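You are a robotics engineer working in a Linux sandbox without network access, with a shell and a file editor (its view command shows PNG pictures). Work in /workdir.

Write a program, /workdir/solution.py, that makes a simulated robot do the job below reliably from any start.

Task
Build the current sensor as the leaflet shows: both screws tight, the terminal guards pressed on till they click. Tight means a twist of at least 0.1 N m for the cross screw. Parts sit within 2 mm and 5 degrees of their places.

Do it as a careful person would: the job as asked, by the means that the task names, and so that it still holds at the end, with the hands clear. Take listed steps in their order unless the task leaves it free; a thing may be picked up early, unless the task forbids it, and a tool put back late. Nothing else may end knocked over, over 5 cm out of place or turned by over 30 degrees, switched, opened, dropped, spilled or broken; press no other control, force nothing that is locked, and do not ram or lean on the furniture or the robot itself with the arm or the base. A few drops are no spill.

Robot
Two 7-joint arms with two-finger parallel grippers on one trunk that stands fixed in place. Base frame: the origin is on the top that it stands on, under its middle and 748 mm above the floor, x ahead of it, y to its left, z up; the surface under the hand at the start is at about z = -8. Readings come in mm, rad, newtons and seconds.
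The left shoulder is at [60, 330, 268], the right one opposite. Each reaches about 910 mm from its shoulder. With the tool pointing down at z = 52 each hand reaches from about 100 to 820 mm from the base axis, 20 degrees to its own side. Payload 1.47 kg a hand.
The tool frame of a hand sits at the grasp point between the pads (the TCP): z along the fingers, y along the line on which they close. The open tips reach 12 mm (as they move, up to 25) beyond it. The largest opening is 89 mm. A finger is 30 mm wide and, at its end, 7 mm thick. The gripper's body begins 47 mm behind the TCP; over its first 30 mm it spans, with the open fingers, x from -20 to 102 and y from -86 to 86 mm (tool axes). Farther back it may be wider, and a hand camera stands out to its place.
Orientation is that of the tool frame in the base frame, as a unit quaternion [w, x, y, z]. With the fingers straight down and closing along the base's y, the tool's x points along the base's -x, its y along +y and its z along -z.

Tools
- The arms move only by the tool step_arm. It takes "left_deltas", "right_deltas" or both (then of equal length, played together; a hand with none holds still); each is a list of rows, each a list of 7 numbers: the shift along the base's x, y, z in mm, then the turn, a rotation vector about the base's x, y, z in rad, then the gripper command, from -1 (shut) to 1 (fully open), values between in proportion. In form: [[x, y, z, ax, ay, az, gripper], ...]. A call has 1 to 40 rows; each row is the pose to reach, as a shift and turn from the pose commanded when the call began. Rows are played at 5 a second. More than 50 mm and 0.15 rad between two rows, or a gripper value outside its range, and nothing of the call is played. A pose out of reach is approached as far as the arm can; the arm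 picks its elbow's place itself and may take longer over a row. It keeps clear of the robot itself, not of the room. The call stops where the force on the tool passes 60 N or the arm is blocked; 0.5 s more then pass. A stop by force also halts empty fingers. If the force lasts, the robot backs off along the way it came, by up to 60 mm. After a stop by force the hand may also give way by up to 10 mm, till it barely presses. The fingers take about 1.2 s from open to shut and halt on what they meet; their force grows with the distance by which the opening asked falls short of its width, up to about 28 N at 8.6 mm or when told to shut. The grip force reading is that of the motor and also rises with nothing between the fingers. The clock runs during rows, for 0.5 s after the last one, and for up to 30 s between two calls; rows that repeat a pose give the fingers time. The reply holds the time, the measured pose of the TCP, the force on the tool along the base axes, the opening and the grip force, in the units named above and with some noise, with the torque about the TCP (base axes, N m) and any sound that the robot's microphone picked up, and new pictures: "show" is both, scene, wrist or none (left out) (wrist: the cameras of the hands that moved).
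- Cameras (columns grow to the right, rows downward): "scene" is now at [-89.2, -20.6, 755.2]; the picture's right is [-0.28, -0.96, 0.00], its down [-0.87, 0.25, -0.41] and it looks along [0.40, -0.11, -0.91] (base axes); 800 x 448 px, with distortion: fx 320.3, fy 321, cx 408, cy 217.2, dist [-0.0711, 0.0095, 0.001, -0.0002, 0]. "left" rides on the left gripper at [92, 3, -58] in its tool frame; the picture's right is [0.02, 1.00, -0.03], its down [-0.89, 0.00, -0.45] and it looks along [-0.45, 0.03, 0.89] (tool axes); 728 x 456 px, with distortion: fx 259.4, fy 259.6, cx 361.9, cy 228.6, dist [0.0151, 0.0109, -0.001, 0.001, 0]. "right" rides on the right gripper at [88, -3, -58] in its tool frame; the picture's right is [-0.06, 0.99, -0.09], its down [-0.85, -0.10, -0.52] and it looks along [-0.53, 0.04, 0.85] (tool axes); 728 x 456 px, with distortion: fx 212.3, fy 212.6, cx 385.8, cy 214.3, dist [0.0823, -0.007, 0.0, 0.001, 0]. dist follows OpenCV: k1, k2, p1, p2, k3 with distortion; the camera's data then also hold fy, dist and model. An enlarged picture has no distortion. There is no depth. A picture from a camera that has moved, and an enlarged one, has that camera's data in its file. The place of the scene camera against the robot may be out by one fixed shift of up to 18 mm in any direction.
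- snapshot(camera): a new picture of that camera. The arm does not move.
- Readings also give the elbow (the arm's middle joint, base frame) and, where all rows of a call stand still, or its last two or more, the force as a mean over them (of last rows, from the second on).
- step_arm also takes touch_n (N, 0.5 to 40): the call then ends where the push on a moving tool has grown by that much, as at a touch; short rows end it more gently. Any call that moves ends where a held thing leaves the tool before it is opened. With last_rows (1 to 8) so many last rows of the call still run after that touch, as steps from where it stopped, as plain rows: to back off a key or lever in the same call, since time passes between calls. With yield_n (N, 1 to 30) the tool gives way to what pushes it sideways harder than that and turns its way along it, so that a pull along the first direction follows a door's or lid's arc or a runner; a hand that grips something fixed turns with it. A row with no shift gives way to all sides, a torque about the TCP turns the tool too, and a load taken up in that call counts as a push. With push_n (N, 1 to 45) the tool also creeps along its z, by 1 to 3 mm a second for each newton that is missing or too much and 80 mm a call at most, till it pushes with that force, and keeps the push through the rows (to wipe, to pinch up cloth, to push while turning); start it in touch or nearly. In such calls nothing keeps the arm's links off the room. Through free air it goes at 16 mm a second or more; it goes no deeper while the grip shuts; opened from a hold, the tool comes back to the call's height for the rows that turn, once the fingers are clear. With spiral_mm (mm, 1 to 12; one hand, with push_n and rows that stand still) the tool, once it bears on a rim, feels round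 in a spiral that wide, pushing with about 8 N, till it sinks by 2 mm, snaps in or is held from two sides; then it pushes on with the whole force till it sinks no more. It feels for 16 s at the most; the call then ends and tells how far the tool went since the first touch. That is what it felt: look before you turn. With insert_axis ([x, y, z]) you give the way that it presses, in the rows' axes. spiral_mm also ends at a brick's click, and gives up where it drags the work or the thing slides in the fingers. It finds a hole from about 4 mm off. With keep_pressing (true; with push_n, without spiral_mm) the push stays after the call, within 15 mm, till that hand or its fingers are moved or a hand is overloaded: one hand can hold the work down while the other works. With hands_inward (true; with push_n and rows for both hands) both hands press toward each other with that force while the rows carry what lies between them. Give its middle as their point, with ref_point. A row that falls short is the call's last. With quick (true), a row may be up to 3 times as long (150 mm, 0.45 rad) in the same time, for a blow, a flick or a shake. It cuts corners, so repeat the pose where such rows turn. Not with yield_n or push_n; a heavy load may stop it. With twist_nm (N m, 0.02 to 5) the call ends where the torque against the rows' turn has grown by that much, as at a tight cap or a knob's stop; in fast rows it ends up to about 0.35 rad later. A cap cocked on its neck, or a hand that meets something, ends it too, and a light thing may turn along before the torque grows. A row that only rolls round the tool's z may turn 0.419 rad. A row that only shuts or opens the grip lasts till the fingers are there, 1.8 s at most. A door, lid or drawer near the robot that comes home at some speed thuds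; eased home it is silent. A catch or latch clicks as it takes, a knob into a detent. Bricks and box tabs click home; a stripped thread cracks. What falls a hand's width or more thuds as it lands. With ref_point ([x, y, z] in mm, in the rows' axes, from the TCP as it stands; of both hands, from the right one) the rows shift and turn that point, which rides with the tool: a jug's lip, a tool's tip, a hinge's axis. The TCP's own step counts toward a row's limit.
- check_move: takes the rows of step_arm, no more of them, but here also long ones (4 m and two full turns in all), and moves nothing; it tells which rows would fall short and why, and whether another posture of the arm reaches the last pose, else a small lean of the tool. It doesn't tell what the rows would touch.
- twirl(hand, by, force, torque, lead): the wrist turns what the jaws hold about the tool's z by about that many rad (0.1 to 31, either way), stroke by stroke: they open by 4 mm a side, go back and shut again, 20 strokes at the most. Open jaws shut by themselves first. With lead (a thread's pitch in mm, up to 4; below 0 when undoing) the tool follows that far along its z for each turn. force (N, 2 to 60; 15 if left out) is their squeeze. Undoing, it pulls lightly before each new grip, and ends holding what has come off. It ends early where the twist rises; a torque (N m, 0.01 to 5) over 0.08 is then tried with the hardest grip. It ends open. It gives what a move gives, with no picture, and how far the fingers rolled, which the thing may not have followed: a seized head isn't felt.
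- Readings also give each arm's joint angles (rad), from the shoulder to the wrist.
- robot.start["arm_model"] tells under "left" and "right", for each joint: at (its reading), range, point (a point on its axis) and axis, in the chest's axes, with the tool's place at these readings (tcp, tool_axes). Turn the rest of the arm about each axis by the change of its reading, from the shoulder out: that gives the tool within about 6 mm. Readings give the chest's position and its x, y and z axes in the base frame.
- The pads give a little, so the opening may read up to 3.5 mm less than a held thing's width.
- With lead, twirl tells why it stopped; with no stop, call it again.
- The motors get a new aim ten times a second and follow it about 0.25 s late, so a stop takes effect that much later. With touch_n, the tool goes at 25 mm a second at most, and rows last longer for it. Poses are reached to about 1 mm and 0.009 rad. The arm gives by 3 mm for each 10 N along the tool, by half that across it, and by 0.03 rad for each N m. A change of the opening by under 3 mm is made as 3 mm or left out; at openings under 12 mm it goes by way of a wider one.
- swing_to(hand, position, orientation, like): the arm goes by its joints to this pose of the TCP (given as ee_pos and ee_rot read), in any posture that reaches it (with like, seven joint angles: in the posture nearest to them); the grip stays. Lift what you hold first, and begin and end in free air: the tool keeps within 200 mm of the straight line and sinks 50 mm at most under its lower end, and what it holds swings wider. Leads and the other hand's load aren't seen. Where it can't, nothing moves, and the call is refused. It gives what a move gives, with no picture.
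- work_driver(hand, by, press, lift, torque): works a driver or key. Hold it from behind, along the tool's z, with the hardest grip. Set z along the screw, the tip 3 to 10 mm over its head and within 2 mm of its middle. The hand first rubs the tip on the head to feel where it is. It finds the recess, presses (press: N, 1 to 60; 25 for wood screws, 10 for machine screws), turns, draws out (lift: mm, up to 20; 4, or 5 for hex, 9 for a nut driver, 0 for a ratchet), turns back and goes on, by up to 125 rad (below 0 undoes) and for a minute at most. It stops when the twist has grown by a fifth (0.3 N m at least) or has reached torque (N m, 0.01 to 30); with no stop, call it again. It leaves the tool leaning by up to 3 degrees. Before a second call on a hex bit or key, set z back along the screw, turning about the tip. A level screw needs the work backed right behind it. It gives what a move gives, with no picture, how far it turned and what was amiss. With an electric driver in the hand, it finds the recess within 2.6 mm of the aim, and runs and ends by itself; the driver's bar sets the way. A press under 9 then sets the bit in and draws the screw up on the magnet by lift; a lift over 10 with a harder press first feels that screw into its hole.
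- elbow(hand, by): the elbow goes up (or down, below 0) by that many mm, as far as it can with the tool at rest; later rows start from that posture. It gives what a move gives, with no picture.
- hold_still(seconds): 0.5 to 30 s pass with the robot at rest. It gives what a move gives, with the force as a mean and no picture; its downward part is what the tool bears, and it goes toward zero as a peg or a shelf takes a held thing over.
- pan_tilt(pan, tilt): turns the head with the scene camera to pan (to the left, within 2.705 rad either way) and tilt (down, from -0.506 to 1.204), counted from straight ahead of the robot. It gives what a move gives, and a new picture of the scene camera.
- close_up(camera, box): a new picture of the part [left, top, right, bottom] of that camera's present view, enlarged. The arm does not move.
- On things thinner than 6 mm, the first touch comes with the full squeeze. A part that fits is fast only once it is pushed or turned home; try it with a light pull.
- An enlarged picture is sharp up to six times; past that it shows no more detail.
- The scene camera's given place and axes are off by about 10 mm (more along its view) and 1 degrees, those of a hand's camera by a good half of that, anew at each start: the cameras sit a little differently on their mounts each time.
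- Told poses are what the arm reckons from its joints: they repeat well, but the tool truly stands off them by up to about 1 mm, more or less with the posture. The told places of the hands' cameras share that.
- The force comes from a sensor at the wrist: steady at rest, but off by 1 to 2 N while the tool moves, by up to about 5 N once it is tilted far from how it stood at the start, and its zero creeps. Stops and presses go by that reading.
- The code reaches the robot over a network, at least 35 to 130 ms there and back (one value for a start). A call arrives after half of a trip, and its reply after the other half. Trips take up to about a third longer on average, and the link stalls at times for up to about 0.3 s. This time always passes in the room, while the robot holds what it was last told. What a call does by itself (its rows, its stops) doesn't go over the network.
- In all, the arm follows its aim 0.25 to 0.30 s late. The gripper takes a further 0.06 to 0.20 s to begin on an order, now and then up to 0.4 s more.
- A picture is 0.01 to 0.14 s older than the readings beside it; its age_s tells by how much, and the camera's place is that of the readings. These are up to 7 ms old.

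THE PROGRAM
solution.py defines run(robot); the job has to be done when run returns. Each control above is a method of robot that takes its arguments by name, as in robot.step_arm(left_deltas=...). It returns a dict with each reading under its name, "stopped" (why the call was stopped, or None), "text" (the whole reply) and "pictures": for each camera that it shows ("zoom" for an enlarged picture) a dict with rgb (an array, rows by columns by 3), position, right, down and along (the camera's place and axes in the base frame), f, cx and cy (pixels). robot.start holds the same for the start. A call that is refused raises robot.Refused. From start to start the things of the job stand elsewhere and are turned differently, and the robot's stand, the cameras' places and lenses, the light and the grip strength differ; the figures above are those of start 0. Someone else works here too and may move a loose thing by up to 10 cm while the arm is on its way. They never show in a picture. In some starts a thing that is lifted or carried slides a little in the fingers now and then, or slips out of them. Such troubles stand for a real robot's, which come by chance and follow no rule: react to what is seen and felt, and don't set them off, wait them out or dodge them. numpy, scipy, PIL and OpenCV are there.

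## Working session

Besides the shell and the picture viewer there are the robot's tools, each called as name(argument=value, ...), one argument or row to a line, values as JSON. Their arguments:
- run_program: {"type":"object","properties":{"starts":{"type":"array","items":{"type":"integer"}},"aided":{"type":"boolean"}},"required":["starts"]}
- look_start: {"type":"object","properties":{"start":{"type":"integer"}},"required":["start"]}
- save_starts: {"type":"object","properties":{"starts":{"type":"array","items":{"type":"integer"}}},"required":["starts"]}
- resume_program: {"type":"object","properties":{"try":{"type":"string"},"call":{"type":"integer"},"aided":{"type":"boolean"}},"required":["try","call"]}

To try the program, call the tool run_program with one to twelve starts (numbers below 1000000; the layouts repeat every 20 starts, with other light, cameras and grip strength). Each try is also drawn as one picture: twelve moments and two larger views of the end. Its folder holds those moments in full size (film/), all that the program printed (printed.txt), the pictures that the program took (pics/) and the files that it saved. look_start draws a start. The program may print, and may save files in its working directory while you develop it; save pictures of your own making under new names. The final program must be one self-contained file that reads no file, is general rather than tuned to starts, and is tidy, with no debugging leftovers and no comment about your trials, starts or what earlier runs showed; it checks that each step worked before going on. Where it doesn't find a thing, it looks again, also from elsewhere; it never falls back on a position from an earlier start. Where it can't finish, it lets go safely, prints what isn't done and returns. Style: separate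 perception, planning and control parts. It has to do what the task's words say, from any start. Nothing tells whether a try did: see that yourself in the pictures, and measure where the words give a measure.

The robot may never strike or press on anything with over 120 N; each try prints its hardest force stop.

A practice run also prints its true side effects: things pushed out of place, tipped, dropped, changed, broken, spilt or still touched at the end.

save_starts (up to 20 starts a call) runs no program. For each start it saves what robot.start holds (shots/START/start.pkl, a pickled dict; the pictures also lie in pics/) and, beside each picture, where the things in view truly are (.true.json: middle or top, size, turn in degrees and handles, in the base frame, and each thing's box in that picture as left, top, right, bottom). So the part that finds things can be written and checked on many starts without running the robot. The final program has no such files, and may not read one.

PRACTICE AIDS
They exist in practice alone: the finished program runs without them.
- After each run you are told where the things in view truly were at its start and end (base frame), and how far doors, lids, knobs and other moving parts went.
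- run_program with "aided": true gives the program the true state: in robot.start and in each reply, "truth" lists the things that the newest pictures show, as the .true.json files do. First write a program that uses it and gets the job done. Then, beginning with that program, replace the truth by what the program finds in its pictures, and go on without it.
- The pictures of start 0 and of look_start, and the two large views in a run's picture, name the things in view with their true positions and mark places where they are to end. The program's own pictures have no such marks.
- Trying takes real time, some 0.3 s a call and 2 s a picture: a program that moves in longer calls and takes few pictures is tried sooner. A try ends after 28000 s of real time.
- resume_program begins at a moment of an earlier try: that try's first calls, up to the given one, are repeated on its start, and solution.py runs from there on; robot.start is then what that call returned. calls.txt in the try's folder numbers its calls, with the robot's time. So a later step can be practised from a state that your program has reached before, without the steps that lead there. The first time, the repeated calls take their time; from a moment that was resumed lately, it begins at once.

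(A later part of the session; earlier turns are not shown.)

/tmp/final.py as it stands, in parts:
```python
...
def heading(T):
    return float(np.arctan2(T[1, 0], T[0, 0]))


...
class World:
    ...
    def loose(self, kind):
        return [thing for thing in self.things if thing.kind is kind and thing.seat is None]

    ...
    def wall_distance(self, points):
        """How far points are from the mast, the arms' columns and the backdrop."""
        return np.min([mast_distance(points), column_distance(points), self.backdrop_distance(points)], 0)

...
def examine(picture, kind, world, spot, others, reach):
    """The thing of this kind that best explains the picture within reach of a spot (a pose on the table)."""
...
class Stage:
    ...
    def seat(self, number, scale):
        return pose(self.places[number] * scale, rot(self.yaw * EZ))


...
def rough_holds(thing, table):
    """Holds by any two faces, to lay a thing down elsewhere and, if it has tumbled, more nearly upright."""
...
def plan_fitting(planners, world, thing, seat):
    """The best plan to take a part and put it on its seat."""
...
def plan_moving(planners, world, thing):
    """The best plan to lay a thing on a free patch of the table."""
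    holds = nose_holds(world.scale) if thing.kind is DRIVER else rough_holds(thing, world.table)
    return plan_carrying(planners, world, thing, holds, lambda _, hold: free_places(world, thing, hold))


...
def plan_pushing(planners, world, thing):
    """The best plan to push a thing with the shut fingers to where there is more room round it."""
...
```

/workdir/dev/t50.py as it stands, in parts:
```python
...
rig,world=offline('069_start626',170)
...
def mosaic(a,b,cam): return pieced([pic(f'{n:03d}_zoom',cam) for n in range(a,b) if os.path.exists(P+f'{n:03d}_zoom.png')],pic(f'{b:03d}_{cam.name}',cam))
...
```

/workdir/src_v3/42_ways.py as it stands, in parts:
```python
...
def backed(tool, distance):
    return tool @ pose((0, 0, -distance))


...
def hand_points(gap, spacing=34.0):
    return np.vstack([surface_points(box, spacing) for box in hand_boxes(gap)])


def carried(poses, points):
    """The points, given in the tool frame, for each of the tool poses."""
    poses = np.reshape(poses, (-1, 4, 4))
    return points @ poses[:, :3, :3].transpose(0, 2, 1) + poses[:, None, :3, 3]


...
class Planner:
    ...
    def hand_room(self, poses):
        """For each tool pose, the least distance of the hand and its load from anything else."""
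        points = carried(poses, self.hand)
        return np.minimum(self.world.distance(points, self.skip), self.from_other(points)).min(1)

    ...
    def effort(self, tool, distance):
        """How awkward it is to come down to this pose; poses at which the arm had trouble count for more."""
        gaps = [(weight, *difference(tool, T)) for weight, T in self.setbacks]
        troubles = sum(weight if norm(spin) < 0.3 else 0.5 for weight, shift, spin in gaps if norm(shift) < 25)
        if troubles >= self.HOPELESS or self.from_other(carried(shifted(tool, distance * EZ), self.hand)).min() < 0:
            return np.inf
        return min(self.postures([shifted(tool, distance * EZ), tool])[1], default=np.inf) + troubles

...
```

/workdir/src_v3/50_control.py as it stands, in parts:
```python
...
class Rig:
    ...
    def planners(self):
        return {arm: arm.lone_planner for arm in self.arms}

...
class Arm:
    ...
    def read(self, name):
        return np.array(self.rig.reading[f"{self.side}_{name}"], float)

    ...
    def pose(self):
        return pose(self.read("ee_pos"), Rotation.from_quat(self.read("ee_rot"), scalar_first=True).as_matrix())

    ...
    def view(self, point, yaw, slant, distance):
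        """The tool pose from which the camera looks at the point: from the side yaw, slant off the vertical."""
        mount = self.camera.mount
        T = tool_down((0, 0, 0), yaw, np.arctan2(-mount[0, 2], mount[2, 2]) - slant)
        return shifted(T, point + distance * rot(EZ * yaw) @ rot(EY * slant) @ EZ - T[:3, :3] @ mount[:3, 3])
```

View /workdir/pics/m.png

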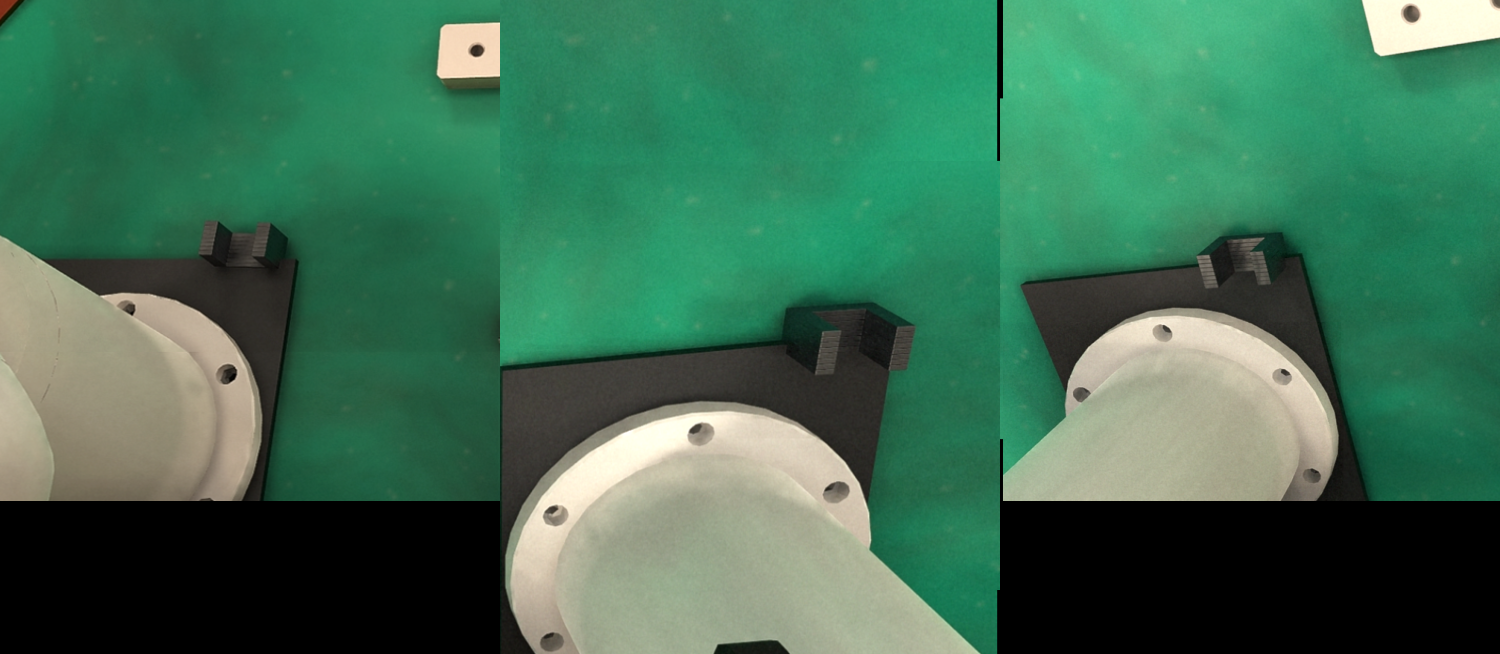

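```bash
cd /workdir && cat src/44_grasps.py
```

```text
# ----------------------------------------------------------------------------------------------
# Planning: where the parts go and how they are held
# ----------------------------------------------------------------------------------------------

class Stage:
    """One step of the leaflet with its seats in the base.

    Entry tells how far over its seat a part first meets a guide, sweep how widely the guide is felt for.
    """

    def __init__(self, kind, places, entry, yaw=0.0, touch=5.0, sweep=1.5):
        self.kind, self.places, self.yaw = kind, np.array(places, float), yaw
        self.entry, self.touch, self.sweep = entry, touch, sweep

    def seat(self, number, scale):
        return pose(self.places[number] * scale, rot(self.yaw * EZ))


WIDEST = 60.0
PHASES = (0, -PITCH, PITCH)
BAR_TOP, HOOD_TOP = PEDESTAL_Z + BAR_THICKNESS, TOWER_Z + HOOD_PAD
STAGES = (Stage(CORE, [(x, 0, FLOOR_Z) for x in PHASES], 4.5),
          Stage(BAR, [(x, 0, PEDESTAL_Z) for x in PHASES], 16.0, QUARTER),
          Stage(BLOCK, [(x, 0, BAR_TOP) for x in PHASES], 12.5),
          Stage(BOARD, [(0, 0, LEDGE_Z)], 6.0),
          Stage(HOOD, [(0, 0, HOOD_TOP - HOOD_HEIGHT)], 19.0),
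          Stage(SCREW, [(k * SCREW_X, 0, TOWER_Z + SHANK) for k in SIGNS], HOOD_PAD, touch=3.0),
          Stage(GUARD, [(0, k * STUD_Y, STUD_Z - 2) for k in SIGNS], 1.6, sweep=0.8))


def underneath(stage, seat, scale):
    """The stage before this one and the numbers of its parts on which a part at this seat comes to lie, in pairs."""
    return [(below, number) for below in STAGES[:STAGES.index(stage)][-1:] for number in range(below.kind.count)
            if 1 in (stage.kind.count, below.kind.count) or abs(below.seat(number, scale)[0, 3] - seat[0, 3]) < 5]


class Hold:
    """A way to hold a thing: the fingertips' pose in its frame, its width there, and how it can be laid down."""

    def __init__(self, tips, width, cost=0.0, rest=None):
        self.tips, self.tool = tips, backed(tips, tip_reach(width))
        self.width, self.cost, self.rest = width, cost, rest


def fitting_holds(thing, scale):
    """The holds in which a part can be put into the base."""
    width, both_ways = np.ptp(thing.shape.bounds[:, 1]), (0, np.pi)
    if thing.kind is CORE:
        return [Hold(tool_down((0, 0, z), yaw), width, cost) for z, cost in ((11, 0), (15.5, 1)) for yaw in both_ways]
    if thing.kind is BAR:
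        return [Hold(tool_down((-x * scale * np.cos(yaw), 0, z), yaw), width, 0.1 * abs(x - 34) + z)
                for x in (27, 34, 42, 50) for z in (-1, 0.4) for yaw in both_ways]
    if thing.kind is BLOCK:
        return [Hold(tool_down((0, 0, z), yaw), width, cost) for z, cost in ((3, 0), (7, 1)) for yaw in both_ways]
    if thing.kind is BOARD:
        return [Hold(tool_down((0, CONNECTOR_Y * scale, 6), yaw), 2 * CONNECTOR_RADIUS * scale, 1 - np.sin(yaw))
                for yaw in np.arange(8) * np.pi / 4]
    if thing.kind is HOOD:
        return [Hold(tool_down((x, 0, 11), yaw), width, 0.04 * abs(x)) for x in (0, -20, 20) for yaw in both_ways]
    if thing.kind is SCREW:
        return [Hold(tool_down((0, 0, 1.5 * scale), 0, SCREW_LEAN) @ pose((11.3, 0, 5.4 * scale - 0.4)), width)]
    return [Hold(tool_down((x, 0, GUARD_HEIGHT * scale - 4), yaw), width, 0.05 * abs(x))
            for x in (0, -15, 15) for yaw in both_ways]


def finger_ends(width, spare):
    """Points round the ends of the fingers, from the middle between the tips."""
    arc = [(k * (12 + 4 * np.sin(a)), 4 * np.cos(a) - 4) for k in SIGNS for a in np.linspace(0, QUARTER, 4)]
    return np.array([(x, k * (width / 2 + spare + 7), z) for x, z in arc for k in SIGNS])


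def cross_section(thing, across):
    """Points on the face that a pad meets when it comes along this axis."""
    if thing.kind is SCREW:
        return np.array([HEAD_HEIGHT / 3 * EZ])
    middle = thing.shape.bounds.mean(0)
    grid = np.array(box_corners(*(np.arange(low + 1, high, 2) for low, high in thing.shape.bounds.T)))
    face = grid[(grid @ across > (grid @ across).max() - 1) & (thing.shape.distance(grid) < 0)]
    return face - np.outer((face - middle) @ across, across)


def quarter_turns(thing, up):
    """How often a thing with this side up must be tipped in the hand till it is upright."""
    wanted = max(((thing.kind.rest @ same)[2, :3] for same in thing.kind.symmetries), key=lambda v: v @ up)
    width = np.ptp(thing.shape.bounds, axis=0) @ np.abs(np.cross(up, wanted))
    return 0 if up @ wanted > 0.9 else 1 if up @ wanted > -0.5 and width < WIDEST else 2


def landings(thing, across, up):
    """The ways to let go of a thing that is held along an axis: on a face or tipped toward it; each with a cost."""
    def rest(top):
        return pose(rotation=np.array([np.cross(across, top), across, top]))

    found = []
    for top in [thing.kind.rest[2, :3]] if thing.kind.round else [v for v in AXES if v @ across == 0 and v @ up > -0.5]:
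        cost = 5 * quarter_turns(thing, top)
        if cost and thing.kind is BAR:
            found += [(1, turn(k * 0.4 * EX) @ rest(top)) for k in SIGNS if top[1]]
            continue
        found.append((cost, rest(top)))
        if top @ up < 0.3 and thing.kind.small:
            found.append((cost + 1, rest(rot(1.12 * unit(np.cross(up, top))) @ up)))
    return found


def rough_holds(thing, table):
    """Holds by any two faces, to lay a thing down elsewhere and, if it has tumbled, more nearly upright."""
    size, up = np.ptp(thing.shape.bounds, axis=0), thing.pose[2, :3]
    corners, holds = np.vstack(thing.shape.corners), []
    for across in (EY, -EY) if thing.kind.round else AXES:
        width, down = abs(size @ across), unit(across * (across @ up) - up)
        if abs(across @ up) > 0.72 or width > WIDEST:
            continue
        down = next((v for v in AXES if v @ down > 0.94 and not thing.kind.round), down)
        face, along = cross_section(thing, across), np.cross(across, down)
        middle, length = (face.min(0) + face.max(0)) / 2, np.ptp(face @ along)
        slides, pitches = np.linspace(-1, 1, 7 if length > 50 else 5), (0, -0.5, 0.5, 1.05)
        for (cost, rest), slide, pitch in itertools.product(landings(thing, across, -down), slides, pitches):
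            tips = pose(middle, np.column_stack([along, across, down]) @ rot(pitch * EY))
            tips = shifted(tips, slide * (max(length / 2 - 7, 0) * along + 11.3 * tips[:3, 0]))
            top, ends = rest[2, :3], apply(tips, finger_ends(width, 5))
            if not -0.65 < np.arctan2(tips[:3, 0] @ top, -tips[:3, 2] @ top) < 1.15:
                continue
            floors = (up, table - thing.pose[2, 3]), (top, (corners @ top).min())
            deepest = min(7, *(((ends @ v).min() - floor) / max(-tips[:3, 2] @ v, 0.1) for v, floor in floors))
            for less in (0.2, 4, 8, 12):
                T = backed(tips, less - deepest)
                under_pad = box_distance(apply(inverse(T), face), (-12, -99, -99), (12, 99, -4)) < 2.5
                if under_pad.sum() >= min(len(face), 8):
                    holds.append(Hold(T, width, cost + 1.5 * abs(slide) + abs(pitch) + 0.3 * less, rest))
    return holds + skewed(holds, up) + endwise_holds(thing, table) if thing.kind.round else holds


def endwise_holds(thing, table):
    """Holds of a lying screw by its two ends, which need no room beside it."""
    if abs(thing.pose[2, 2]) > 0.5:
        return []
    yaw, lowest = np.arctan2(*thing.pose[1::-1, 2]), apply(thing.pose, np.vstack(thing.shape.corners))[:, 2].min()
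    tips = [(tool_down((*thing.centre[:2], max(lowest, table)), yaw + k * QUARTER) @ pose(slide * EX), abs(slide))
            for k in SIGNS for slide in (0, -6, 6, -10, 10, -12, 12)]
    return [Hold(inverse(thing.pose) @ T, np.ptp(thing.shape.bounds[:, 2]), 4 + slide / 6) for T, slide in tips]


def skewed(holds, up):
    """More holds for a round thing: from all sides if it stands, a little askew if it lies."""
    stands = abs(up[2]) > 0.9
    spins = [turn(k * np.pi / 12 * EZ) for k in range(1, 12)] if stands else [turn(k * 0.3 * up) for k in SIGNS]
    return [Hold(spin @ h.tips, h.width, h.cost + 1, h.rest @ inverse(spin)) for h in holds for spin in spins]


def nose_holds(scale):
    """Holds across the front of the screwdriver's handle, with the camera toward the tip."""
    return [Hold(turn(roll * EZ) @ turn(-QUARTER * EY) @ tool_down((14 * scale, 0, 15 * abs(roll) - 10), np.pi),
                 26 * scale, 5 * abs(roll)) for roll in (0, -0.3, 0.3)]


def rear_hold(scale, side):
    """The hold of the screwdriver from behind."""
    return Hold(tool_down((0, 0, 55 * scale), -side * QUARTER), 28.4 * scale)


def meeting_pose(side):
    """The screwdriver's pose when it changes hands; its handle leans toward this side."""
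    return pose((340, 0, 200), rot(EZ * side * (QUARTER + 0.3)) @ rot(0.5 * EY))


def presenting_pose(planner, point):
    """A tool pose beside the fixture in which a point of the tool frame lies toward the other arm."""
    y = planner.world.fixture.pose[1, 3]
    yaw = np.arctan2(point[1], point[0]) - planner.side * QUARTER
    tools = [tool_down((300, y - np.copysign(200, y), 150), yaw + spin) for spin in (0, -0.4, 0.4)]
    return min(tools, key=lambda T: planner.effort(T, 0))


@functools.lru_cache(None)
def finger_points(width, opening):
    """Points on the fingers and their links, both at the opening and shut on the width."""
    return np.vstack([surface_points(box, 3.5 if k < 4 else 10) for gap in (width, opening)
                      for k, box in enumerate(hand_boxes(gap)[:6])])


def finger_room(world, tool, width, opening, skip):
    """The least distance of the fingers from the things round them; the tips may just touch what lies below."""
    points = apply(tool, finger_points(round(width), round(opening))) + 1.3 * EZ
    points = points[points[:, 2] < world.table + 75]
    return min([t.shape.distance(apply(inverse(t.pose), points)).min(initial=99)
                for t in world.near(tool[:3, 3], 70, skip)], default=99)


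def standoff(world, tool, opening, thing):
    """How far back along its fingers the hand can go from this pose without meeting the room."""
    distances, hand = np.arange(0, 131, 10), hand_points(round(opening), 17.0)
    points = carried([backed(tool, d) for d in distances], hand)
    free = world.wall_distance(points).min(1) > 6
    if not free[0] or world.distance(points[0, hand[:, 2] < -25], [thing]).min() < 2:
        return 0
    return distances[np.append(free, False).argmin() - 1]


class Plan:
    """Which arm takes which thing in which hold, the place to which it brings it, and the tool's way there."""

    def __init__(self, arm, thing, hold, opening, cost=0.0, place=None, way=()):
        self.arm, self.thing, self.hold, self.opening = arm, thing, hold, opening
        self.cost, self.place, self.way = cost, place, way

    @property
    def tool(self):
        return self.thing.pose @ self.hold.tool


def cheapest(plans):
    return min((plan for plan in plans if plan and plan.cost < np.inf), key=lambda plan: plan.cost, default=None)


def parts_round(world, things):
    """The loose parts next to these things, the nearest first."""
    def gap(part):
        return min(norm(part.centre - thing.centre) - thing.radius for thing in things) - part.radius

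    return sorted((t for stage in STAGES for t in world.loose(stage.kind) if t not in things and gap(t) < 15), key=gap)


def wedged_onto(world, thing):
    """The long parts that reach into this one."""
    def depth(other):
        return -box_distance(apply(inverse(thing.pose) @ other.pose, other.shape.points), *thing.shape.bounds).min()

    long_parts = [t for t in parts_round(world, [thing]) if not t.kind.small and t.trust > SURE]
    return [t for t in long_parts if depth(t) > 1.5 and not thing.kind.small]


def burdens(world, thing):
    """The loose things that lie on this one."""
    def lies_on(other):
        points = apply(inverse(thing.pose) @ other.pose, other.shape.points)
        over = points[box_distance(points[:, :2], *thing.shape.bounds[:, :2]) < -2]
        return len(over) > 8 and over[:, 2].mean() > thing.shape.corners[0][:, 2].max() + 1

    raised = [t for t in parts_round(world, [thing]) if t.pose[2, 3] > world.table + 0.8]
    return [t for t in raised if not t.kind.small and lies_on(t)]


def free_holds(world, thing, holds):
    """The best of the holds for which the hand has room, each with a cost and an opening."""
    found = []
    for hold in sorted(holds, key=lambda h: h.cost):
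        tool = thing.pose @ hold.tool
        lowest = apply(tool, finger_ends(hold.width, 2) + tip_reach(hold.width) * EZ)[:, 2].min()
        if lowest < world.table - 0.9 or sum(norm(rotvec(inverse(h.tool) @ hold.tool)) < 0.1 for _, h, _ in found) > 2:
            continue
        room, spare = max((min(finger_room(world, tool, hold.width, hold.width + 2 * spare, [thing]), spare), spare)
                          for spare in (2.5, 5) if hold.width + 2 * spare > 12)
        distance = standoff(world, tool, hold.width + 2 * spare, thing) if room > 0.8 else 0
        if distance >= 50:
            found.append((hold.cost + 5 / room + 0.01 * (130 - distance), hold, hold.width + 2 * spare))
    return sorted(found, key=first)


def plan_carrying(planners, world, thing, holds, places):
    """The best plan to take a thing in one of the holds to one of the places(planner, hold), or None."""
    best = Plan(None, thing, None, 0, np.inf)
    for (cost, hold, opening), (arm, planner) in itertools.product(free_holds(world, thing, holds), planners.items()):
        tool = thing.pose @ hold.tool
        cost += planner.effort(tool, 60) if cost + 3 < best.cost else np.inf
        if cost + 2.5 >= best.cost:
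            continue
        loaded = planner.holding(hold.width, thing, inverse(hold.tool))
        goals = sorted(((cost + extra + planner.effort(place @ hold.tool, 50), place)
                        for extra, place in places(planner, hold)), key=first)
        for least, place in goals[:6]:
            if least + 2 < best.cost:
                strain, way = loaded.carriage(tool, place @ hold.tool)
                best = cheapest([best, Plan(arm, thing, hold, opening, least + 0.6 * strain, place, way)]) or best
    return cheapest([best])


def plan_fitting(planners, world, thing, seat):
    """The best plan to take a part and put it on its seat."""
    turns = [turn(k * np.pi / 8 * EZ) for k in range(16)] if thing.kind is SCREW else thing.kind.symmetries[:2]

    def has_room(tool, width):
        wrist = apply(inverse(world.base.pose), backed(tool, 90)[:3, 3])
        over_hood = box_distance(wrist[:2], *world.shape(HOOD).bounds[:, :2]) < 30
        return finger_room(world, tool, width, width + 3, [thing]) > -1.2 and not (over_hood and thing.kind is SCREW)

    def seats(_, hold):
        places = [world.base.pose @ seat @ same for same in turns]
        return [(0, place) for place in places if has_room(place @ hold.tool, hold.width)]

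    return plan_carrying(planners, world, thing, fitting_holds(thing, world.scale), seats)


def free_places(world, thing, hold):
    """Poses on free patches of the table in which the thing can be laid down from this hold, each with a cost.

    The screwdriver is best laid where both arms get at it, a part that must be tipped again with its top turned away.
    """
    spots = np.array(box_corners(np.arange(160, 541, 20), np.arange(-460, 461, 20), [world.table + 5]), float)
    others = [box_distance(apply(inverse(t.pose), spots), *t.shape.bounds) for t in world.things if t is not thing]
    room = np.min([world.wall_distance(spots) - 60, *others], 0) - thing.radius
    costs = np.linalg.norm(spots - thing.centre, axis=1) / 300 + np.abs(spots[:, 0] - 320) / 150
    costs += np.maximum(45 - room, 0) / 6 + np.maximum(np.abs(spots[:, 1]) - 180, 0) / 15 * (thing.kind is DRIVER)
    rest, places = thing.kind.rest if hold.rest is None else hold.rest, []
    yaw = heading(thing.pose @ hold.tool @ turn(QUARTER * EZ)) - heading(rest @ hold.tool @ turn(QUARTER * EZ))
    for _ in range(5):
        spot, cost = spots[costs.argmin()], costs.min()
        costs[np.linalg.norm(spots - spot, axis=1) < 90] = np.inf
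        for spin in (0, -0.8, 0.8, -1.6, 1.6):
            T = resting_pose(thing.kind, thing.shape, (0, rotvec(rest)), spot - 5 * EZ, yaw + spin)
            if standoff(world, T @ hold.tool, hold.width + 10, thing) >= 50:
                facing = max(-T[0, 2], 0) if quarter_turns(thing, T[2, :3]) else 0
                places.append((cost + 0.4 * abs(spin) + 3 * facing, T))
    return places


def plan_moving(planners, world, thing):
    """The best plan to lay a thing on a free patch of the table."""
    holds = nose_holds(world.scale) if thing.kind is DRIVER else rough_holds(thing, world.table)
    return plan_carrying(planners, world, thing, holds, lambda _, hold: free_places(world, thing, hold))


def gaps_round(world, thing, shift):
    """How far the edges of a thing would be from all else, if it were shifted like that."""
    points = apply(thing.pose, thing.shape.points[::2]) + shift + EZ
    others = world.near(points[0], 2 * thing.radius + 25, [thing])
    gaps = [t.shape.distance(apply(inverse(t.pose), points)) for t in others]
    return np.minimum(np.min([world.wall_distance(points), *gaps], 0), 25)


def free_shifts(world, thing):
    """The shifts by which a thing can slide, each with a cost that falls with the room that it gains."""
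    now = gaps_round(world, thing, 0)
    for yaw in heading(world.fixture.pose) + np.arange(24) * np.pi / 12:
        for length in range(5, 136, 5):
            gaps = gaps_round(world, thing, length * rot(yaw * EZ) @ EX)
            if gaps.min() < min(now.min(), 2) - 0.5:
                break
            if length % 15 == 0 and gaps.mean() > min(now.mean() + 2, 24):
                yield 0.03 * length - 0.5 * gaps.mean(), yaw, length


def pushing_holds(thing, yaw, table):
    """The poses of the shut fingers behind a thing that is to be pushed in this direction."""
    frame = pose((*thing.centre[:2], 0), rot(yaw * EZ))
    corners = apply(inverse(frame) @ thing.pose, np.vstack(thing.shape.corners))
    (rear, _, bottom), height = corners.min(0), np.ptp(corners[:, 2])
    for k, offset in itertools.product(range(4), (0, -1, 1, -2, 2)):
        behind, aside = (10, 7) if k % 2 else (19, 3)
        tips = tool_down((rear - behind, offset * aside, max(bottom, table) + min(0.4 * height, 6.5)), k * QUARTER)
        yield Hold(inverse(thing.pose) @ frame @ tips, 0, abs(offset) - k % 2)


def plan_pushing(planners, world, thing):
    """The best plan to push a thing with the shut fingers to where there is more room round it."""
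    plans = []
    for cost, yaw, length in sorted(free_shifts(world, thing)):
        places = [shifted(thing.pose, d * rot(yaw * EZ) @ EX) for d in range(0, length + 1, 15)]
        for hold in pushing_holds(thing, yaw, world.table) if len(plans) < 20 else ():
            tools = [place @ hold.tool for place in places]
            if all(finger_room(world, T, 0, 0, [thing]) > 1 and standoff(world, T, 0, thing) >= 50 for T in tools):
                efforts = {arm: max(planner.effort(tools[i], 50) for i in (0, -1)) for arm, planner in planners.items()}
                plans += [Plan(arm, thing, hold, 0, cost + hold.cost + effort, places[-1])
                          for arm, effort in efforts.items() if effort < np.inf]
    return cheapest(plans)


def driving_effort(planner, screw):
    """How awkward it is for an arm to stand the screwdriver on a screw."""
    return min(planner.effort(tool_down(screw.pose[:3, 3] + 185 * EZ, k * QUARTER), 45) for k in range(4))


def plan_handing(planners, world, driver, efforts):
    """The best plan to bring the screwdriver to the other hand, given the effort of working it for each side."""
    def meetings(planner, _):
        return [(efforts[-planner.side], meeting_pose(-planner.side))]

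    return plan_carrying(planners, world, driver, nose_holds(world.scale), meetings)


def plan_returning(planners, world, driver):
    """The best plan to bring the screwdriver to where it lay at first."""
    return plan_carrying(planners, world, driver, nose_holds(world.scale), lambda *_: [(0, world.homes[DRIVER])])


def easiest(planners, tools):
    """Of the arms and the tool poses, the pair that is least awkward."""
    return min(itertools.product(planners, tools), key=lambda pair: planners[pair[0]].effort(pair[1], 40))
```

```bash
cd /workdir && sed -n 1,125p src/42_ways.py; cat dev/t49.py
```

```text
LIFT = 30.0


def backed(tool, distance):
    return tool @ pose((0, 0, -distance))


def surface_points(box, spacing):
    axes = [np.linspace(a, b, int(np.ceil((b - a) / spacing)) + 1) for a, b in box]
    grid = np.array(box_corners(*axes))
    low, high = np.transpose(box)
    return grid[((grid == low) | (grid == high)).any(1)]


@functools.lru_cache(None)
def hand_points(gap, spacing=34.0):
    return np.vstack([surface_points(box, spacing) for box in hand_boxes(gap)])


def carried(poses, points):
    """The points, given in the tool frame, for each of the tool poses."""
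    poses = np.reshape(poses, (-1, 4, 4))
    return points @ poses[:, :3, :3].transpose(0, 2, 1) + poses[:, None, :3, 3]


def blend(start, end, step=40.0, spin=0.14, extra_turn=0.0):
    """Poses in even steps from start (left out) to end; extra_turn is added to the turn about the vertical."""
    w, *_, z = Rotation.from_matrix(end[:3, :3] @ start[:3, :3].T).as_quat(scalar_first=True)
    twist = wrap(2 * np.arctan2(z, w))
    lean = rotvec(rot(-twist * EZ) @ end[:3, :3] @ start[:3, :3].T)
    twist += extra_turn
    shift = end[:3, 3] - start[:3, 3]
    count = int(max(norm(shift) / step, np.hypot(twist, norm(lean)) / spin)) + 1
    return [pose(start[:3, 3] + f * shift, rot(f * twist * EZ) @ rot(f * lean) @ start[:3, :3])
            for f in np.arange(1, count + 1) / count]


class Planner:
    """Finds postures and free ways for one arm."""

    EASY = np.array([0.7, -0.2, -0.3, 2.2, -0.1, 1.0, 0.0])
    WEIGHTS = np.array([0.25, 0.3, 0.25, 0.1, 0.2, 0.1, 0.06])
    SEEDS = np.array([(q1, -0.3, q3, 2.4, q5, q6, q7) for q1, q3 in ((-0.6, 0), (0.6, 0), (1.8, 0), (1.5, -1), (0, 1))
                      for q5, q6 in ((0, 1), (1.6, 1.2), (-1.6, 1.2), (0, -0.7), (2.9, -0.7), (-2.9, -0.7))
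                      for q7 in (-1.6, 1.6)])
    RADII = np.array([70, 68, 62, 66, 66, 56, 54, 48, 46, 46, 46, 58, 42, 42, 44, 46, 44, 42])
    UPPER, FAR_FROM_HAND = 8, 10
    MARGIN, HOPELESS = 12.0, 9.0
    PARKED = np.array([1.3, -0.9, -1.1, 2.3, -0.7, 1.5, 0.6])

    def __init__(self, chain, world):
        self.chain, self.world = chain, world
        self.side = int(np.sign(chain.shoulder[1]))
        self.hand = hand_points(FULL_GAP)
        self.skip = ()
        self.other = np.zeros((0, 4))
        self.home = tool_down((310, 410 * self.side, 320), 0.0)
        self.home_posture = chain.solve(self.home, self.PARKED)[0][0]
        self.setbacks = []

    def holding(self, gap, thing=None, T=None):
        """The planner for a hand that is this far open and holds a thing at pose T."""
        planner = copy.copy(self)
        planner.hand, planner.skip = hand_points(round(gap)), (thing,)
        if thing:
            planner.hand = np.vstack([planner.hand, apply(T, surface_points(thing.shape.bounds.T, 15))])
        return planner

    def links(self, q):
        """Tool poses and the centres of balls that cover the links."""
        T, points, axes = self.chain.forward(q)
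        shoulder, top, elbow, wrist, flange = (points[:, i] for i in (1, 2, 3, 4, 6))
        forearm = axes[:, 4] * np.sign(((wrist - elbow) * axes[:, 4]).sum(1, keepdims=True))
        balls = [shoulder + f * (top - shoulder) for f in (0, 0.3, 0.6, 0.85)]
        balls += [elbow, elbow + 50 * self.side * axes[:, 3]]
        balls += [wrist - d * forearm for d in (280, 225, 170, 115, 60, 0)]
        balls += [wrist - d * forearm + bulge * self.side * axes[:, 5] for d, bulge in ((115, 28), (60, 50), (0, 52))]
        return T, np.stack(balls + [flange - d * T[:, :3, 2] for d in (105, 60, 15)], 1)

    def body(self, q):
        """The whole arm in one posture as balls (centre, radius), for the other arm to keep clear of."""
        T, balls = self.links(q)
        hand = np.array([(0, 0, -110, 62), (0, 45, -45, 48), (0, -45, -45, 48), (0, 0, 0, 50), (80, 0, -80, 42)])
        return np.vstack([np.column_stack([balls[0], self.RADII]),
                          np.column_stack([apply(T[0], hand[:, :3]), hand[:, 3]])])

    def from_other(self, points):
        gaps = cdist(points.reshape(-1, 3), self.other[:, :3]) - self.other[:, 3]
        return gaps.min(1, initial=1e3).reshape(points.shape[:-1])

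    def arm_room(self, q):
        """For each posture, the least distance of the links from the room, the other arm and the own hand."""
        T, balls = self.links(q)
        lower, far = slice(self.UPPER, None), slice(self.FAR_FROM_HAND)
        outer = np.min([self.world.room_distance(balls), self.world.work_distance(balls),
                        self.from_other(balls), column_distance(balls, [-self.side])], 0) - self.RADII
        wrist = column_distance(balls[:, lower], [self.side]) - self.RADII[lower] + 6
        hand = carried(T, self.hand[::3])
        own = np.linalg.norm(hand[:, :, None] - balls[:, None, far], axis=3) - self.RADII[far]
        return np.min([outer.min(1), wrist.min(1), own.min((1, 2))], 0)

    def hand_room(self, poses):
        """For each tool pose, the least distance of the hand and its load from anything else."""
        points = carried(poses, self.hand)
        return np.minimum(self.world.distance(points, self.skip), self.from_other(points)).min(1)

    def strain(self, q):
        """How awkward postures are."""
        spare = np.minimum(q - self.chain.low, self.chain.high - q)
        return ((q - self.EASY) ** 2 * self.WEIGHTS + 3 * np.maximum(1 - spare / 0.4, 0) ** 2).sum(-1)

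    def postures(self, poses):
        """Postures for the first pose from which the tool gets through the others, and their strains; best first."""
        q, there = self.chain.solve(poses[-1], self.SEEDS)
        q, strain = q[there], np.zeros(there.sum())
        for T in poses[::-1]:
            if len(q):
                before, (q, there) = q, self.chain.solve(T, q, 8)
                there &= (self.arm_room(q) > 4) & (np.abs(q - before).max(1) < 1.1)
                q, strain = q[there], np.maximum(strain, self.strain(q))[there]
        order = np.argsort(strain)
        return q[order], strain[order]

    def effort(self, tool, distance):
        """How awkward it is to come down to this pose; poses at which the arm had trouble count for more."""
# screws next to the finished sensor / racks / holder: which way out is there?
exec(open('/workdir/dev/olib.py').read())
log=lambda *a:None
rig,world=offline('066_start615',770)
D=pickle.load(open('/workdir/runs/066_start615/kept.pkl','rb'))
d=next(d for d in D if d['label']=='look' and d['n']==775)
s=min(world.loose(SCREW),key=lambda t:norm(t.centre-d['fit'][:3,3])); s.pose=d['fit']
rng=np.random.default_rng(int(sys.argv[1])); F=inverse(world.fixture.pose); N={}; t0=time.time()
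while time.time()-t0<float(sys.argv[2]):
    t=time.time()
    r='fit' if plan_fitting(rig.planners,world,s,STAGES[-2].seat(1,world.scale)) else 'move' if plan_moving(rig.planners,world,s) else 'push' if (p:=plan_pushing(rig.planners,world,s)) else 'NONE'
    N[r]=N.get(r,0)+1
    near=min((t for t in world.things if t is not s),key=lambda t:t.shape.distance(apply(inverse(t.pose),s.centre[None]))[0])
    if r=='NONE' or sum(N.values())==1: print(r,near.kind and near.kind.name,apply(F,s.centre).round(),(F@s.pose)[:2,2],round(time.time()-t),'room',max(round(float(finger_room(world,s.pose@h.tool,h.width,h.width+5,[s])),1) for h in rough_holds(s,world.table)),*((apply(F,p.tool[:3,3]),apply(F,p.place[:3,3])) if r=='push' else ()),flush=True)
    while True:
        xy=apply(world.fixture.pose,(rng.uniform(-300,300),rng.uniform(-160,110),0))[:2]
        s.pose=resting_pose(SCREW,s.shape,SCREW.rests[0],np.array([*xy,world.table]),rng.uniform(0,7))
        if 0<gaps_round(world,s,0).min()<2.5 and not parts_round(world,[s]): break
print(N)
```

```bash
cd /workdir && sed -n 125,140p src/42_ways.py; grep -n "def view" -A8 src/50_control.py; cat > dev/t51.py <<'E'
__name__='x'; exec(open('/workdir/dev/t50.py').read())
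log=lambda *a:None
p=mosaic(295,316,rig.scene); t=examine(p,CORE,world,pose(xy+7*EZ),[],8)
world.things=[x for x in world.things if x not in world.loose(CORE)]+[t]
print(t.centre,np.degrees(heading(t.pose)),world.table)
print('fit',plan_fitting(rig.planners,world,t,STAGES[0].seat(2,world.scale)),'move',plan_moving(rig.planners,world,t),'push',plan_pushing(rig.planners,world,t))
H=rough_holds(t,world.table); print(len(H))
rows={}
for h in H:
    T=t.pose@h.tool; op=h.width+5
    hand=hand_points(round(op),17.0); pts=carried([backed(T,d) for d in (0,50)],hand)
    key=(tuple(T[:3,2].round(1)),tuple(T[:3,0].round(1)))
    v=(round(float(world.wall_distance(pts[:,hand[:,2]<-25]).min()),1),round(float(world.wall_distance(pts).min()),1),[round(float(pl.effort(T,60)),1) for pl in rig.planners.values()])
    rows[key]=max(rows.get(key,v),v)
for k,v in rows.items(): print(np.array(k).ravel(),v)
for slant in (0.45,0.8,1.0):
  print(slant,[(round(float(pl.hand_room(T)[0])),round(float(pl.effort(T,0)),1)) for arm,pl in rig.planners.items() for T in (arm.view(t.centre,yaw,slant,160+t.radius) for yaw in np.arange(8)*np.pi/4)])
E
python3 dev/t51.py
```

```text
        """How awkward it is to come down to this pose; poses at which the arm had trouble count for more."""
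        gaps = [(weight, *difference(tool, T)) for weight, T in self.setbacks]
        troubles = sum(weight if norm(spin) < 0.3 else 0.5 for weight, shift, spin in gaps if norm(shift) < 25)
        if troubles >= self.HOPELESS or self.from_other(carried(shifted(tool, distance * EZ), self.hand)).min() < 0:
            return np.inf
        return min(self.postures([shifted(tool, distance * EZ), tool])[1], default=np.inf) + troubles

    def raised(self, tool):
        """Where the hand goes with what it has gripped: straight up, or back along the fingers if a wall is near."""
        up = shifted(tool, LIFT * EZ)
        return up if self.world.wall_distance(carried(up, self.hand)).min() > 15 else backed(tool, LIFT)

    def carriage(self, start, end):
        """The strain and the poses of a load's easiest way between two tool poses, with no change of posture."""
        ways = [[start, *way[::2], way[-1], end] for way in self.routes(self.raised(start), shifted(end, 35 * EZ))]
        return min(((min(self.postures(way)[1], default=np.inf) + 0.06 * len(way), way) for way in ways),
301:    def view(self, point, yaw, slant, distance):
302-        """The tool pose from which the camera looks at the point: from the side yaw, slant off the vertical."""
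303-        mount = self.camera.mount
304-        T = tool_down((0, 0, 0), yaw, np.arctan2(-mount[0, 2], mount[2, 2]) - slant)
305-        return shifted(T, point + distance * rot(EZ * yaw) @ rot(EY * slant) @ EZ - T[:3, :3] @ mount[:3, 3])
[144.08 285.12   8.07] 88.03652657871177 -3.3338187143903815
fit None move <x.Plan object at 0x7fb0ab02a5d0> push None
455
[ 0.5 -0.  -0.9 -0.9  0.  -0.5] (-46.1, -46.1, [inf, inf])
[ 0.  0. -1. -1.  0. -0.] (-29.2, -29.2, [inf, inf])
[-0.5  0.  -0.9 -0.9  0.   0.5] (-2.1, -2.1, [2.0, inf])
[-0.9  0.  -0.5 -0.5  0.   0.9] (56.3, 12.9, [inf, inf])
[-0.  -0.9 -0.5 -0.  -0.5  0.9] (-26.0, -26.0, [2.1, inf])
[-0.  -0.5 -0.9 -0.  -0.9  0.5] (-33.5, -33.5, [inf, inf])
[ 0.  0. -1. -0. -1. -0.] (-11.4, -11.4, [inf, inf])
[ 0.   0.5 -0.9 -0.  -0.9 -0.5] (29.9, 6.4, [2.6, 0.9])
[ 0.9 -0.  -0.5  0.5 -0.   0.9] (-47.6, -47.6, [inf, inf])
[ 0.5 -0.  -0.9  0.9 -0.   0.5] (-46.1, -46.1, [inf, inf])
[ 0.  0. -1.  1. -0.  0.] (5.0, 5.0, [inf, inf])
[-0.5  0.  -0.9  0.9 -0.  -0.5] (48.3, 15.0, [1.7, inf])
[-0.  -0.5 -0.9  0.   0.9 -0.5] (-33.5, -33.5, [inf, inf])
[ 0.  0. -1.  0.  1.  0.] (-11.4, -11.4, [inf, inf])
[ 0.   0.5 -0.9  0.   0.9  0.5] (14.0, 6.4, [3.0, inf])
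[ 0.   0.9 -0.5  0.   0.5  0.9] (33.8, 3.4, [2.2, 4.0])
0.45 [(-34, inf), (-48, inf), (-10, inf), (-43, inf), (-26, inf), (-19, inf), (-39, inf), (-25, inf), (-48, inf), (-50, inf), (-54, inf), (-47, inf), (-31, inf), (-37, inf), (-44, inf), (-40, inf)]
0.8 [(30, 2.7), (-13, inf), (-49, inf), (-44, inf), (-48, inf), (-45, inf), (2, 3.5), (38, 2.9), (35, inf), (-10, inf), (-57, inf), (-71, inf), (-70, inf), (-40, inf), (7, 1.0), (42, 0.5)]
1.0 [(46, 1.1), (5, 2.6), (-48, inf), (-50, inf), (-48, inf), (-37, inf), (16, 2.0), (54, 1.0), (46, inf), (11, inf), (-49, inf), (-74, inf), (-70, inf), (-24, inf), (29, 0.8), (59, 0.5)]
```

```bash
cd /workdir && awk '$1>=185 && $1<=245 {printf "%s:%s:%s ", $1,$2,$4}' runs/068_start626/calls.txt; echo; sed -n 135,300p src/50_control.py; sed -n 140,209p src/42_ways.py
```

```text
185:193.7:close_up 186:194.6:step_arm 187:195.4:step_arm 188:195.5:close_up 189:196.6:step_arm 190:197.4:step_arm 191:197.5:close_up 192:208.7:check_move 193:210.2:step_arm 194:211.0:step_arm 195:211.1:close_up 196:212.5:step_arm 197:213.6:step_arm 198:214.4:step_arm 199:215.3:step_arm 200:216.9:step_arm 201:218.4:step_arm 202:218.8:check_move 203:221.8:step_arm 204:222.7:step_arm 205:222.7:close_up 206:222.8:close_up 207:223.9:step_arm 208:225.6:step_arm 209:226.4:step_arm 210:226.5:close_up 211:227.0:close_up 212:227.9:step_arm 213:228.7:step_arm 214:229.6:step_arm 215:230.6:step_arm 216:231.4:step_arm 217:232.3:step_arm 218:232.4:close_up 219:232.8:close_up 220:233.7:step_arm 221:234.6:step_arm 222:235.4:step_arm 223:236.5:step_arm 224:237.4:step_arm 225:237.4:close_up 226:239.3:step_arm 227:241.1:step_arm 228:241.9:step_arm 229:242.0:close_up 230:242.2:close_up 231:247.0:step_arm 232:248.3:step_arm 233:251.1:swing_to 234:253.4:swing_to 235:256.4:swing_to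 236:256.5:check_move 237:258.3:step_arm 238:259.7:swing_to 239:259.8:check_move 240:261.7:step_arm 241:263.1:swing_to 242:263.2:check_move 243:272.7:step_arm 244:274.2:swing_to 245:274.6:check_move 

    @property
    def body(self):
        """The arm and its load as balls."""
        balls = self._planner.body(self.joints)
        if self.load:
            centres = apply(self.pose @ self.load_pose, np.linspace(*self.load.shape.bounds, 6))
            balls = np.vstack([balls, np.column_stack([centres, np.full(6, 30)])])
        return balls

    @property
    def planner(self):
        """The arm's planner for the present opening and load and for where the other arm is."""
        planner = self._planner.holding(self.gap, self.load, self.load_pose)
        planner.other = self.other.body
        return planner

    @property
    def lone_planner(self):
        """The arm's planner for when the other arm is parked."""
        planner, other = self.planner, self.other._planner
        planner.other = other.body(other.home_posture) + (0, 0, 0, 15)
        return planner

    def rows(self, poses, start):
        """The rows for these poses, in the whole steps in which the arm moves."""
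        rows, spin = [], np.zeros(3)
        for T in poses:
            shift, short = difference(start, T)
            shift, short = shift.round(), short * (np.abs(short) > 0.0055)
            alike = short + 2 * np.pi * np.outer((0, -1, 1), unit(short))
            spin = alike[np.linalg.norm(alike - spin, axis=1).argmin()]
            rows.append([*shift.tolist(), *spin.tolist(), float(np.clip(2 * self.opening / FULL_GAP - 1, -1, 1))])
        return {f"{self.side}_deltas": rows}

    def play(self, poses, **options):
        """Moves through the poses, one row each; tells why it stopped early, or None."""
        start = self.pose
        for k in range(0, len(poses), 40):
            chunk = poses[k:k + 40]
            stopped = self.rig.call("step_arm", **self.rows(chunk, start), **options)["stopped"]
            self.check_load(stopped)
            if stopped:
                return stopped
            start = chunk[-1]
        return None

    def check_load(self, stopped):
        if self.load and (self.gap < 1.5 or "left the tool" in (stopped or "")):
            thing, self.load = self.load, None
            thing.pose = self.pose @ self.load_pose
            raise Lost(thing, "has slipped out of the fingers")

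    def move(self, target, step=30.0, **options):
        return self.play(blend(self.pose, target, step), **options)

    def shift(self, shift, step=30.0, **options):
        return self.move(shifted(self.pose, shift), step, **options)

    def rest(self, rows=2):
        self.play([self.pose] * rows)

    def grip(self, opening):
        if opening != self.opening:
            self.opening = opening
            self.rest()

    def release(self, spare):
        """Lets go of the load, with the fingers that much wider."""
        thing, self.load = self.load, None
        thing.pose = self.pose @ self.load_pose
        self.grip(max(self.hold.width + spare, 13))

    def reaches(self, poses):
        """Whether the robot itself finds all these poses in reach."""
        thinned = poses[::-1][::len(poses) // 40 + 1][::-1]
        try:
            return "fall short" not in self.rig.call("check_move", **self.rows(thinned, self.pose))["text"]
        except Unreachable:
            return False

    def ways(self, target, ahead):
        """The ways that the arm can go from its posture to the target, with the strain from there on; best first."""
        planner = self.planner
        paths = [(planner.follow(self.joints, way + ahead), way) for way in planner.routes(self.pose, target)]
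        return sorted(((planner.strain(path[len(way) - 1:]).max(), way) for path, way in paths if path is not None),
                      key=lambda option: option[0] + 0.05 * len(option[1]))

    def travel(self, target, onward=()):
        """Goes through free air to the target, in a posture that also reaches the onward poses."""
        planner = self.planner
        ahead = [T for a, b in zip([target, *onward], onward) for T in blend(a, b, 50, 0.25)]
        postures, strains = planner.postures([target, *ahead])
        bearable = np.inf if self.load else min(strains, default=np.inf) + 1.5
        for strain, way in self.ways(target, ahead):
            if strain < bearable + 3 * (len(way) < 8) and self.reaches(way + ahead):
                return self.pass_through(way)
        for posture in postures[np.argsort(strains + 0.2 * np.abs(postures - self.joints).sum(1))][:3]:
            try:
                self.swing_above(target, posture)
            except Unreachable:
                continue
            way = blend(self.pose, target)
            if self.reaches(way + ahead):
                return self.pass_through(way)
        planner.setbacks.append((planner.HOPELESS, [*onward, target][0]))
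        raise Unreachable(f"the {self.side} arm finds no way to {target[:3, 3].round()}")

    def pass_through(self, way):
        """Plays a planned way; a load is carried gently."""
        if self.load:
            way = [T for a, b in zip([self.pose, *way], way) for T in blend(a, b, 24, 0.146)]
        stopped = self.play(way)
        shift, spin = difference(self.pose, way[-1])
        if stopped or norm(shift) > 6 or norm(spin) > 0.05:
            self._planner.setbacks.append((3, way[-1]))
            raise Unreachable(f"the {self.side} arm did not get through: {stopped}")

    def airy(self, T, posture):
        """The way up from a pose to where the hand has room to swing, and the posture there."""
        planner, way = self.planner, [T]
        while planner.hand_room(way[-1])[0] < 70 and len(way) < 8 and way[-1][2, 3] < 400:
            path = planner.follow(posture, [shifted(way[-1], 25 * EZ)])
            if path is None or np.diff(planner.hand_room([way[-1], shifted(way[-1], 25 * EZ)]))[0] < -1:
                break
            way, posture = way + [shifted(way[-1], 25 * EZ)], path[0]
        return way, posture

    def swing_above(self, target, posture):
        """Changes the posture by the joints and ends above the target."""
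        way, _ = self.airy(self.pose, self.joints)
        if len(way) > 1:
            self.pass_through(way[1:])
        stations = self.planner.swings(self.joints, self.airy(target, posture)[1], self.rig.random)
        if stations is None:
            raise Unreachable(f"the {self.side} arm has no room to change its posture")
        for q in stations:
            self.swing(q)

    def swing(self, posture):
        """Goes to a posture by the joints; where that is refused, leads the tool along the same way."""
        count = int(np.abs(posture - self.joints).max() / 0.1) + 2
        way = self._planner.chain.forward(np.linspace(self.joints, posture, count))[0]
        quaternion = Rotation.from_matrix(way[-1, :3, :3]).as_quat(scalar_first=True)
        try:
            stopped = self.rig.call("swing_to", hand=self.side, position=way[-1, :3, 3].tolist(),
                                    orientation=quaternion.tolist(), like=posture.tolist())["stopped"]
        except Unreachable:
            way = [T for a, b in zip([self.pose, *way[1:]], way[1:]) for T in blend(a, b)]
            if not self.reaches(way):
                raise
            stopped = self.play(way)
            log('swing by rows', posture, self.joints)  # DEV
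        self.check_load(stopped)
        if stopped:
            raise Trouble(f"the {self.side} arm was stopped: {stopped}")

    def park(self):
        """Takes the arm up and aside, out of the other's way and out of the scene camera's view."""
        home = self._planner.home
        if norm(self.pose[:2, 3] - home[:2, 3]) > 10 or self.pose[2, 3] < home[2, 3] - 10:
            try:
                self.swing_above(home, self._planner.home_posture)
            except Unreachable:
                self.travel(home)

        return min(((min(self.postures(way)[1], default=np.inf) + 0.06 * len(way), way) for way in ways),
                   key=first, default=(np.inf, []))

    def follow(self, q, poses):
        """The postures in which the arm passes the poses, or None if it can't."""
        path = [q]
        for T in poses:
            solved, there = self.chain.solve(T, path[-1], 6, 0.03)
            if not there[0] or np.abs(solved[0] - path[-1]).max() > 0.6:
                return None
            path.append(solved[0])
        room = self.arm_room(path)
        return np.array(path[1:]) if room.min() > min(2, room[0] - 2) else None

    def routes(self, start, end):
        """Free ways of the tool, each up, across and down, the low and direct ones first."""
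        ends = np.array([start, end])
        need = np.minimum(self.hand_room(ends) - 1, self.MARGIN)
        heights = carried(ends, self.hand)[..., 2].min(1) - self.world.table
        twist = wrap(heading(end @ inverse(start)))
        levels = (0, 25, 36, 48, 60, 72, 85, 110, 160, 230)[2 * (norm(end[:2, 3] - start[:2, 3]) > 90):]
        for extra_turn in (0, -2 * np.pi * np.sign(twist)):
            for detour in (None, (300, 150 * self.side)):
                for level in levels:
                    up, over = (shifted(T, EZ * max(level - h, 0)) for T, h in zip(ends, heights))
                    across = blend(up, over, 20 if detour else 40, 0.07 if detour else 0.14, extra_turn)
                    if detour:
                        bow = np.append(detour - (up[:2, 3] + over[:2, 3]) / 2, 0)
                        across = [shifted(T, bow * np.sin(np.pi * k / len(across))) for k, T in enumerate(across, 1)]
                    way = [start, *blend(start, up), *across, *blend(over, end)]
                    fine = np.array([T for a, b in zip(way, way[1:]) for T in blend(a, b, 14, 0.1)])
                    away = np.linalg.norm(fine[:, None, :3, 3] - ends[:, :3, 3], axis=2)
                    if (self.hand_room(fine) > np.minimum((need + 0.1 * np.maximum(away - 30, 0)).min(1),
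                                                          self.MARGIN)).all():
                        yield [T for a, b in zip(way, way[1:]) for T in blend(a, b, 45, 0.145)]
                        break

    def swing_is_free(self, a, b, need):
        """Whether the straight way between two postures is free and keeps close to the tool's straight line."""
        q = np.linspace(a, b, int(np.abs(b - a).max() / 0.08) + 3)
        T = self.chain.forward(q)[0]
        places = T[:, :3, 3]
        stray = cdist(places, np.linspace(places[0], places[-1], 20)).min(1).max()
        if stray > 160 or places[:, 2].min() < min(places[[0, -1], 2]) - 35:
            return False
        room = self.arm_room(q)
        return room.min() > min(8, room[0] - 1, room[-1] - 1) and self.hand_room(T).min() > need

    def swings(self, start, goal, random):
        """Postures that lead from start to goal by straight ways of the joints, or None."""
        need = min(2 * self.MARGIN, *self.hand_room(self.chain.forward([start, goal])[0]) - 3)
        trees = [[start]], [[goal]]
        if self.swing_is_free(start, goal, need):
            return [goal]
        for k in range(250):
            middle = start + random.uniform(0, 1, 7) * (goal - start)
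            middle += random.uniform(0, 0.6) * (self.EASY - middle) + random.normal(0, 0.25 + k / 400, 7)
            middle = np.clip(middle, self.chain.low + 0.15, self.chain.high - 0.15)
            if self.arm_room(middle)[0] < 20 or self.hand_room(self.chain.forward(middle)[0])[0] < 50:
                continue
            links = []
            for tree in trees:
                nearest = sorted(tree, key=lambda path: len(path) + norm(path[-1] - middle))[:3]
                link = next((path for path in nearest if self.swing_is_free(path[-1], middle, need)), None)
                if link:
                    links.append(link)
                    tree.append(link + [middle])
            if len(links) == 2:
                return links[0][1:] + [middle] + links[1][::-1]
        return None
```

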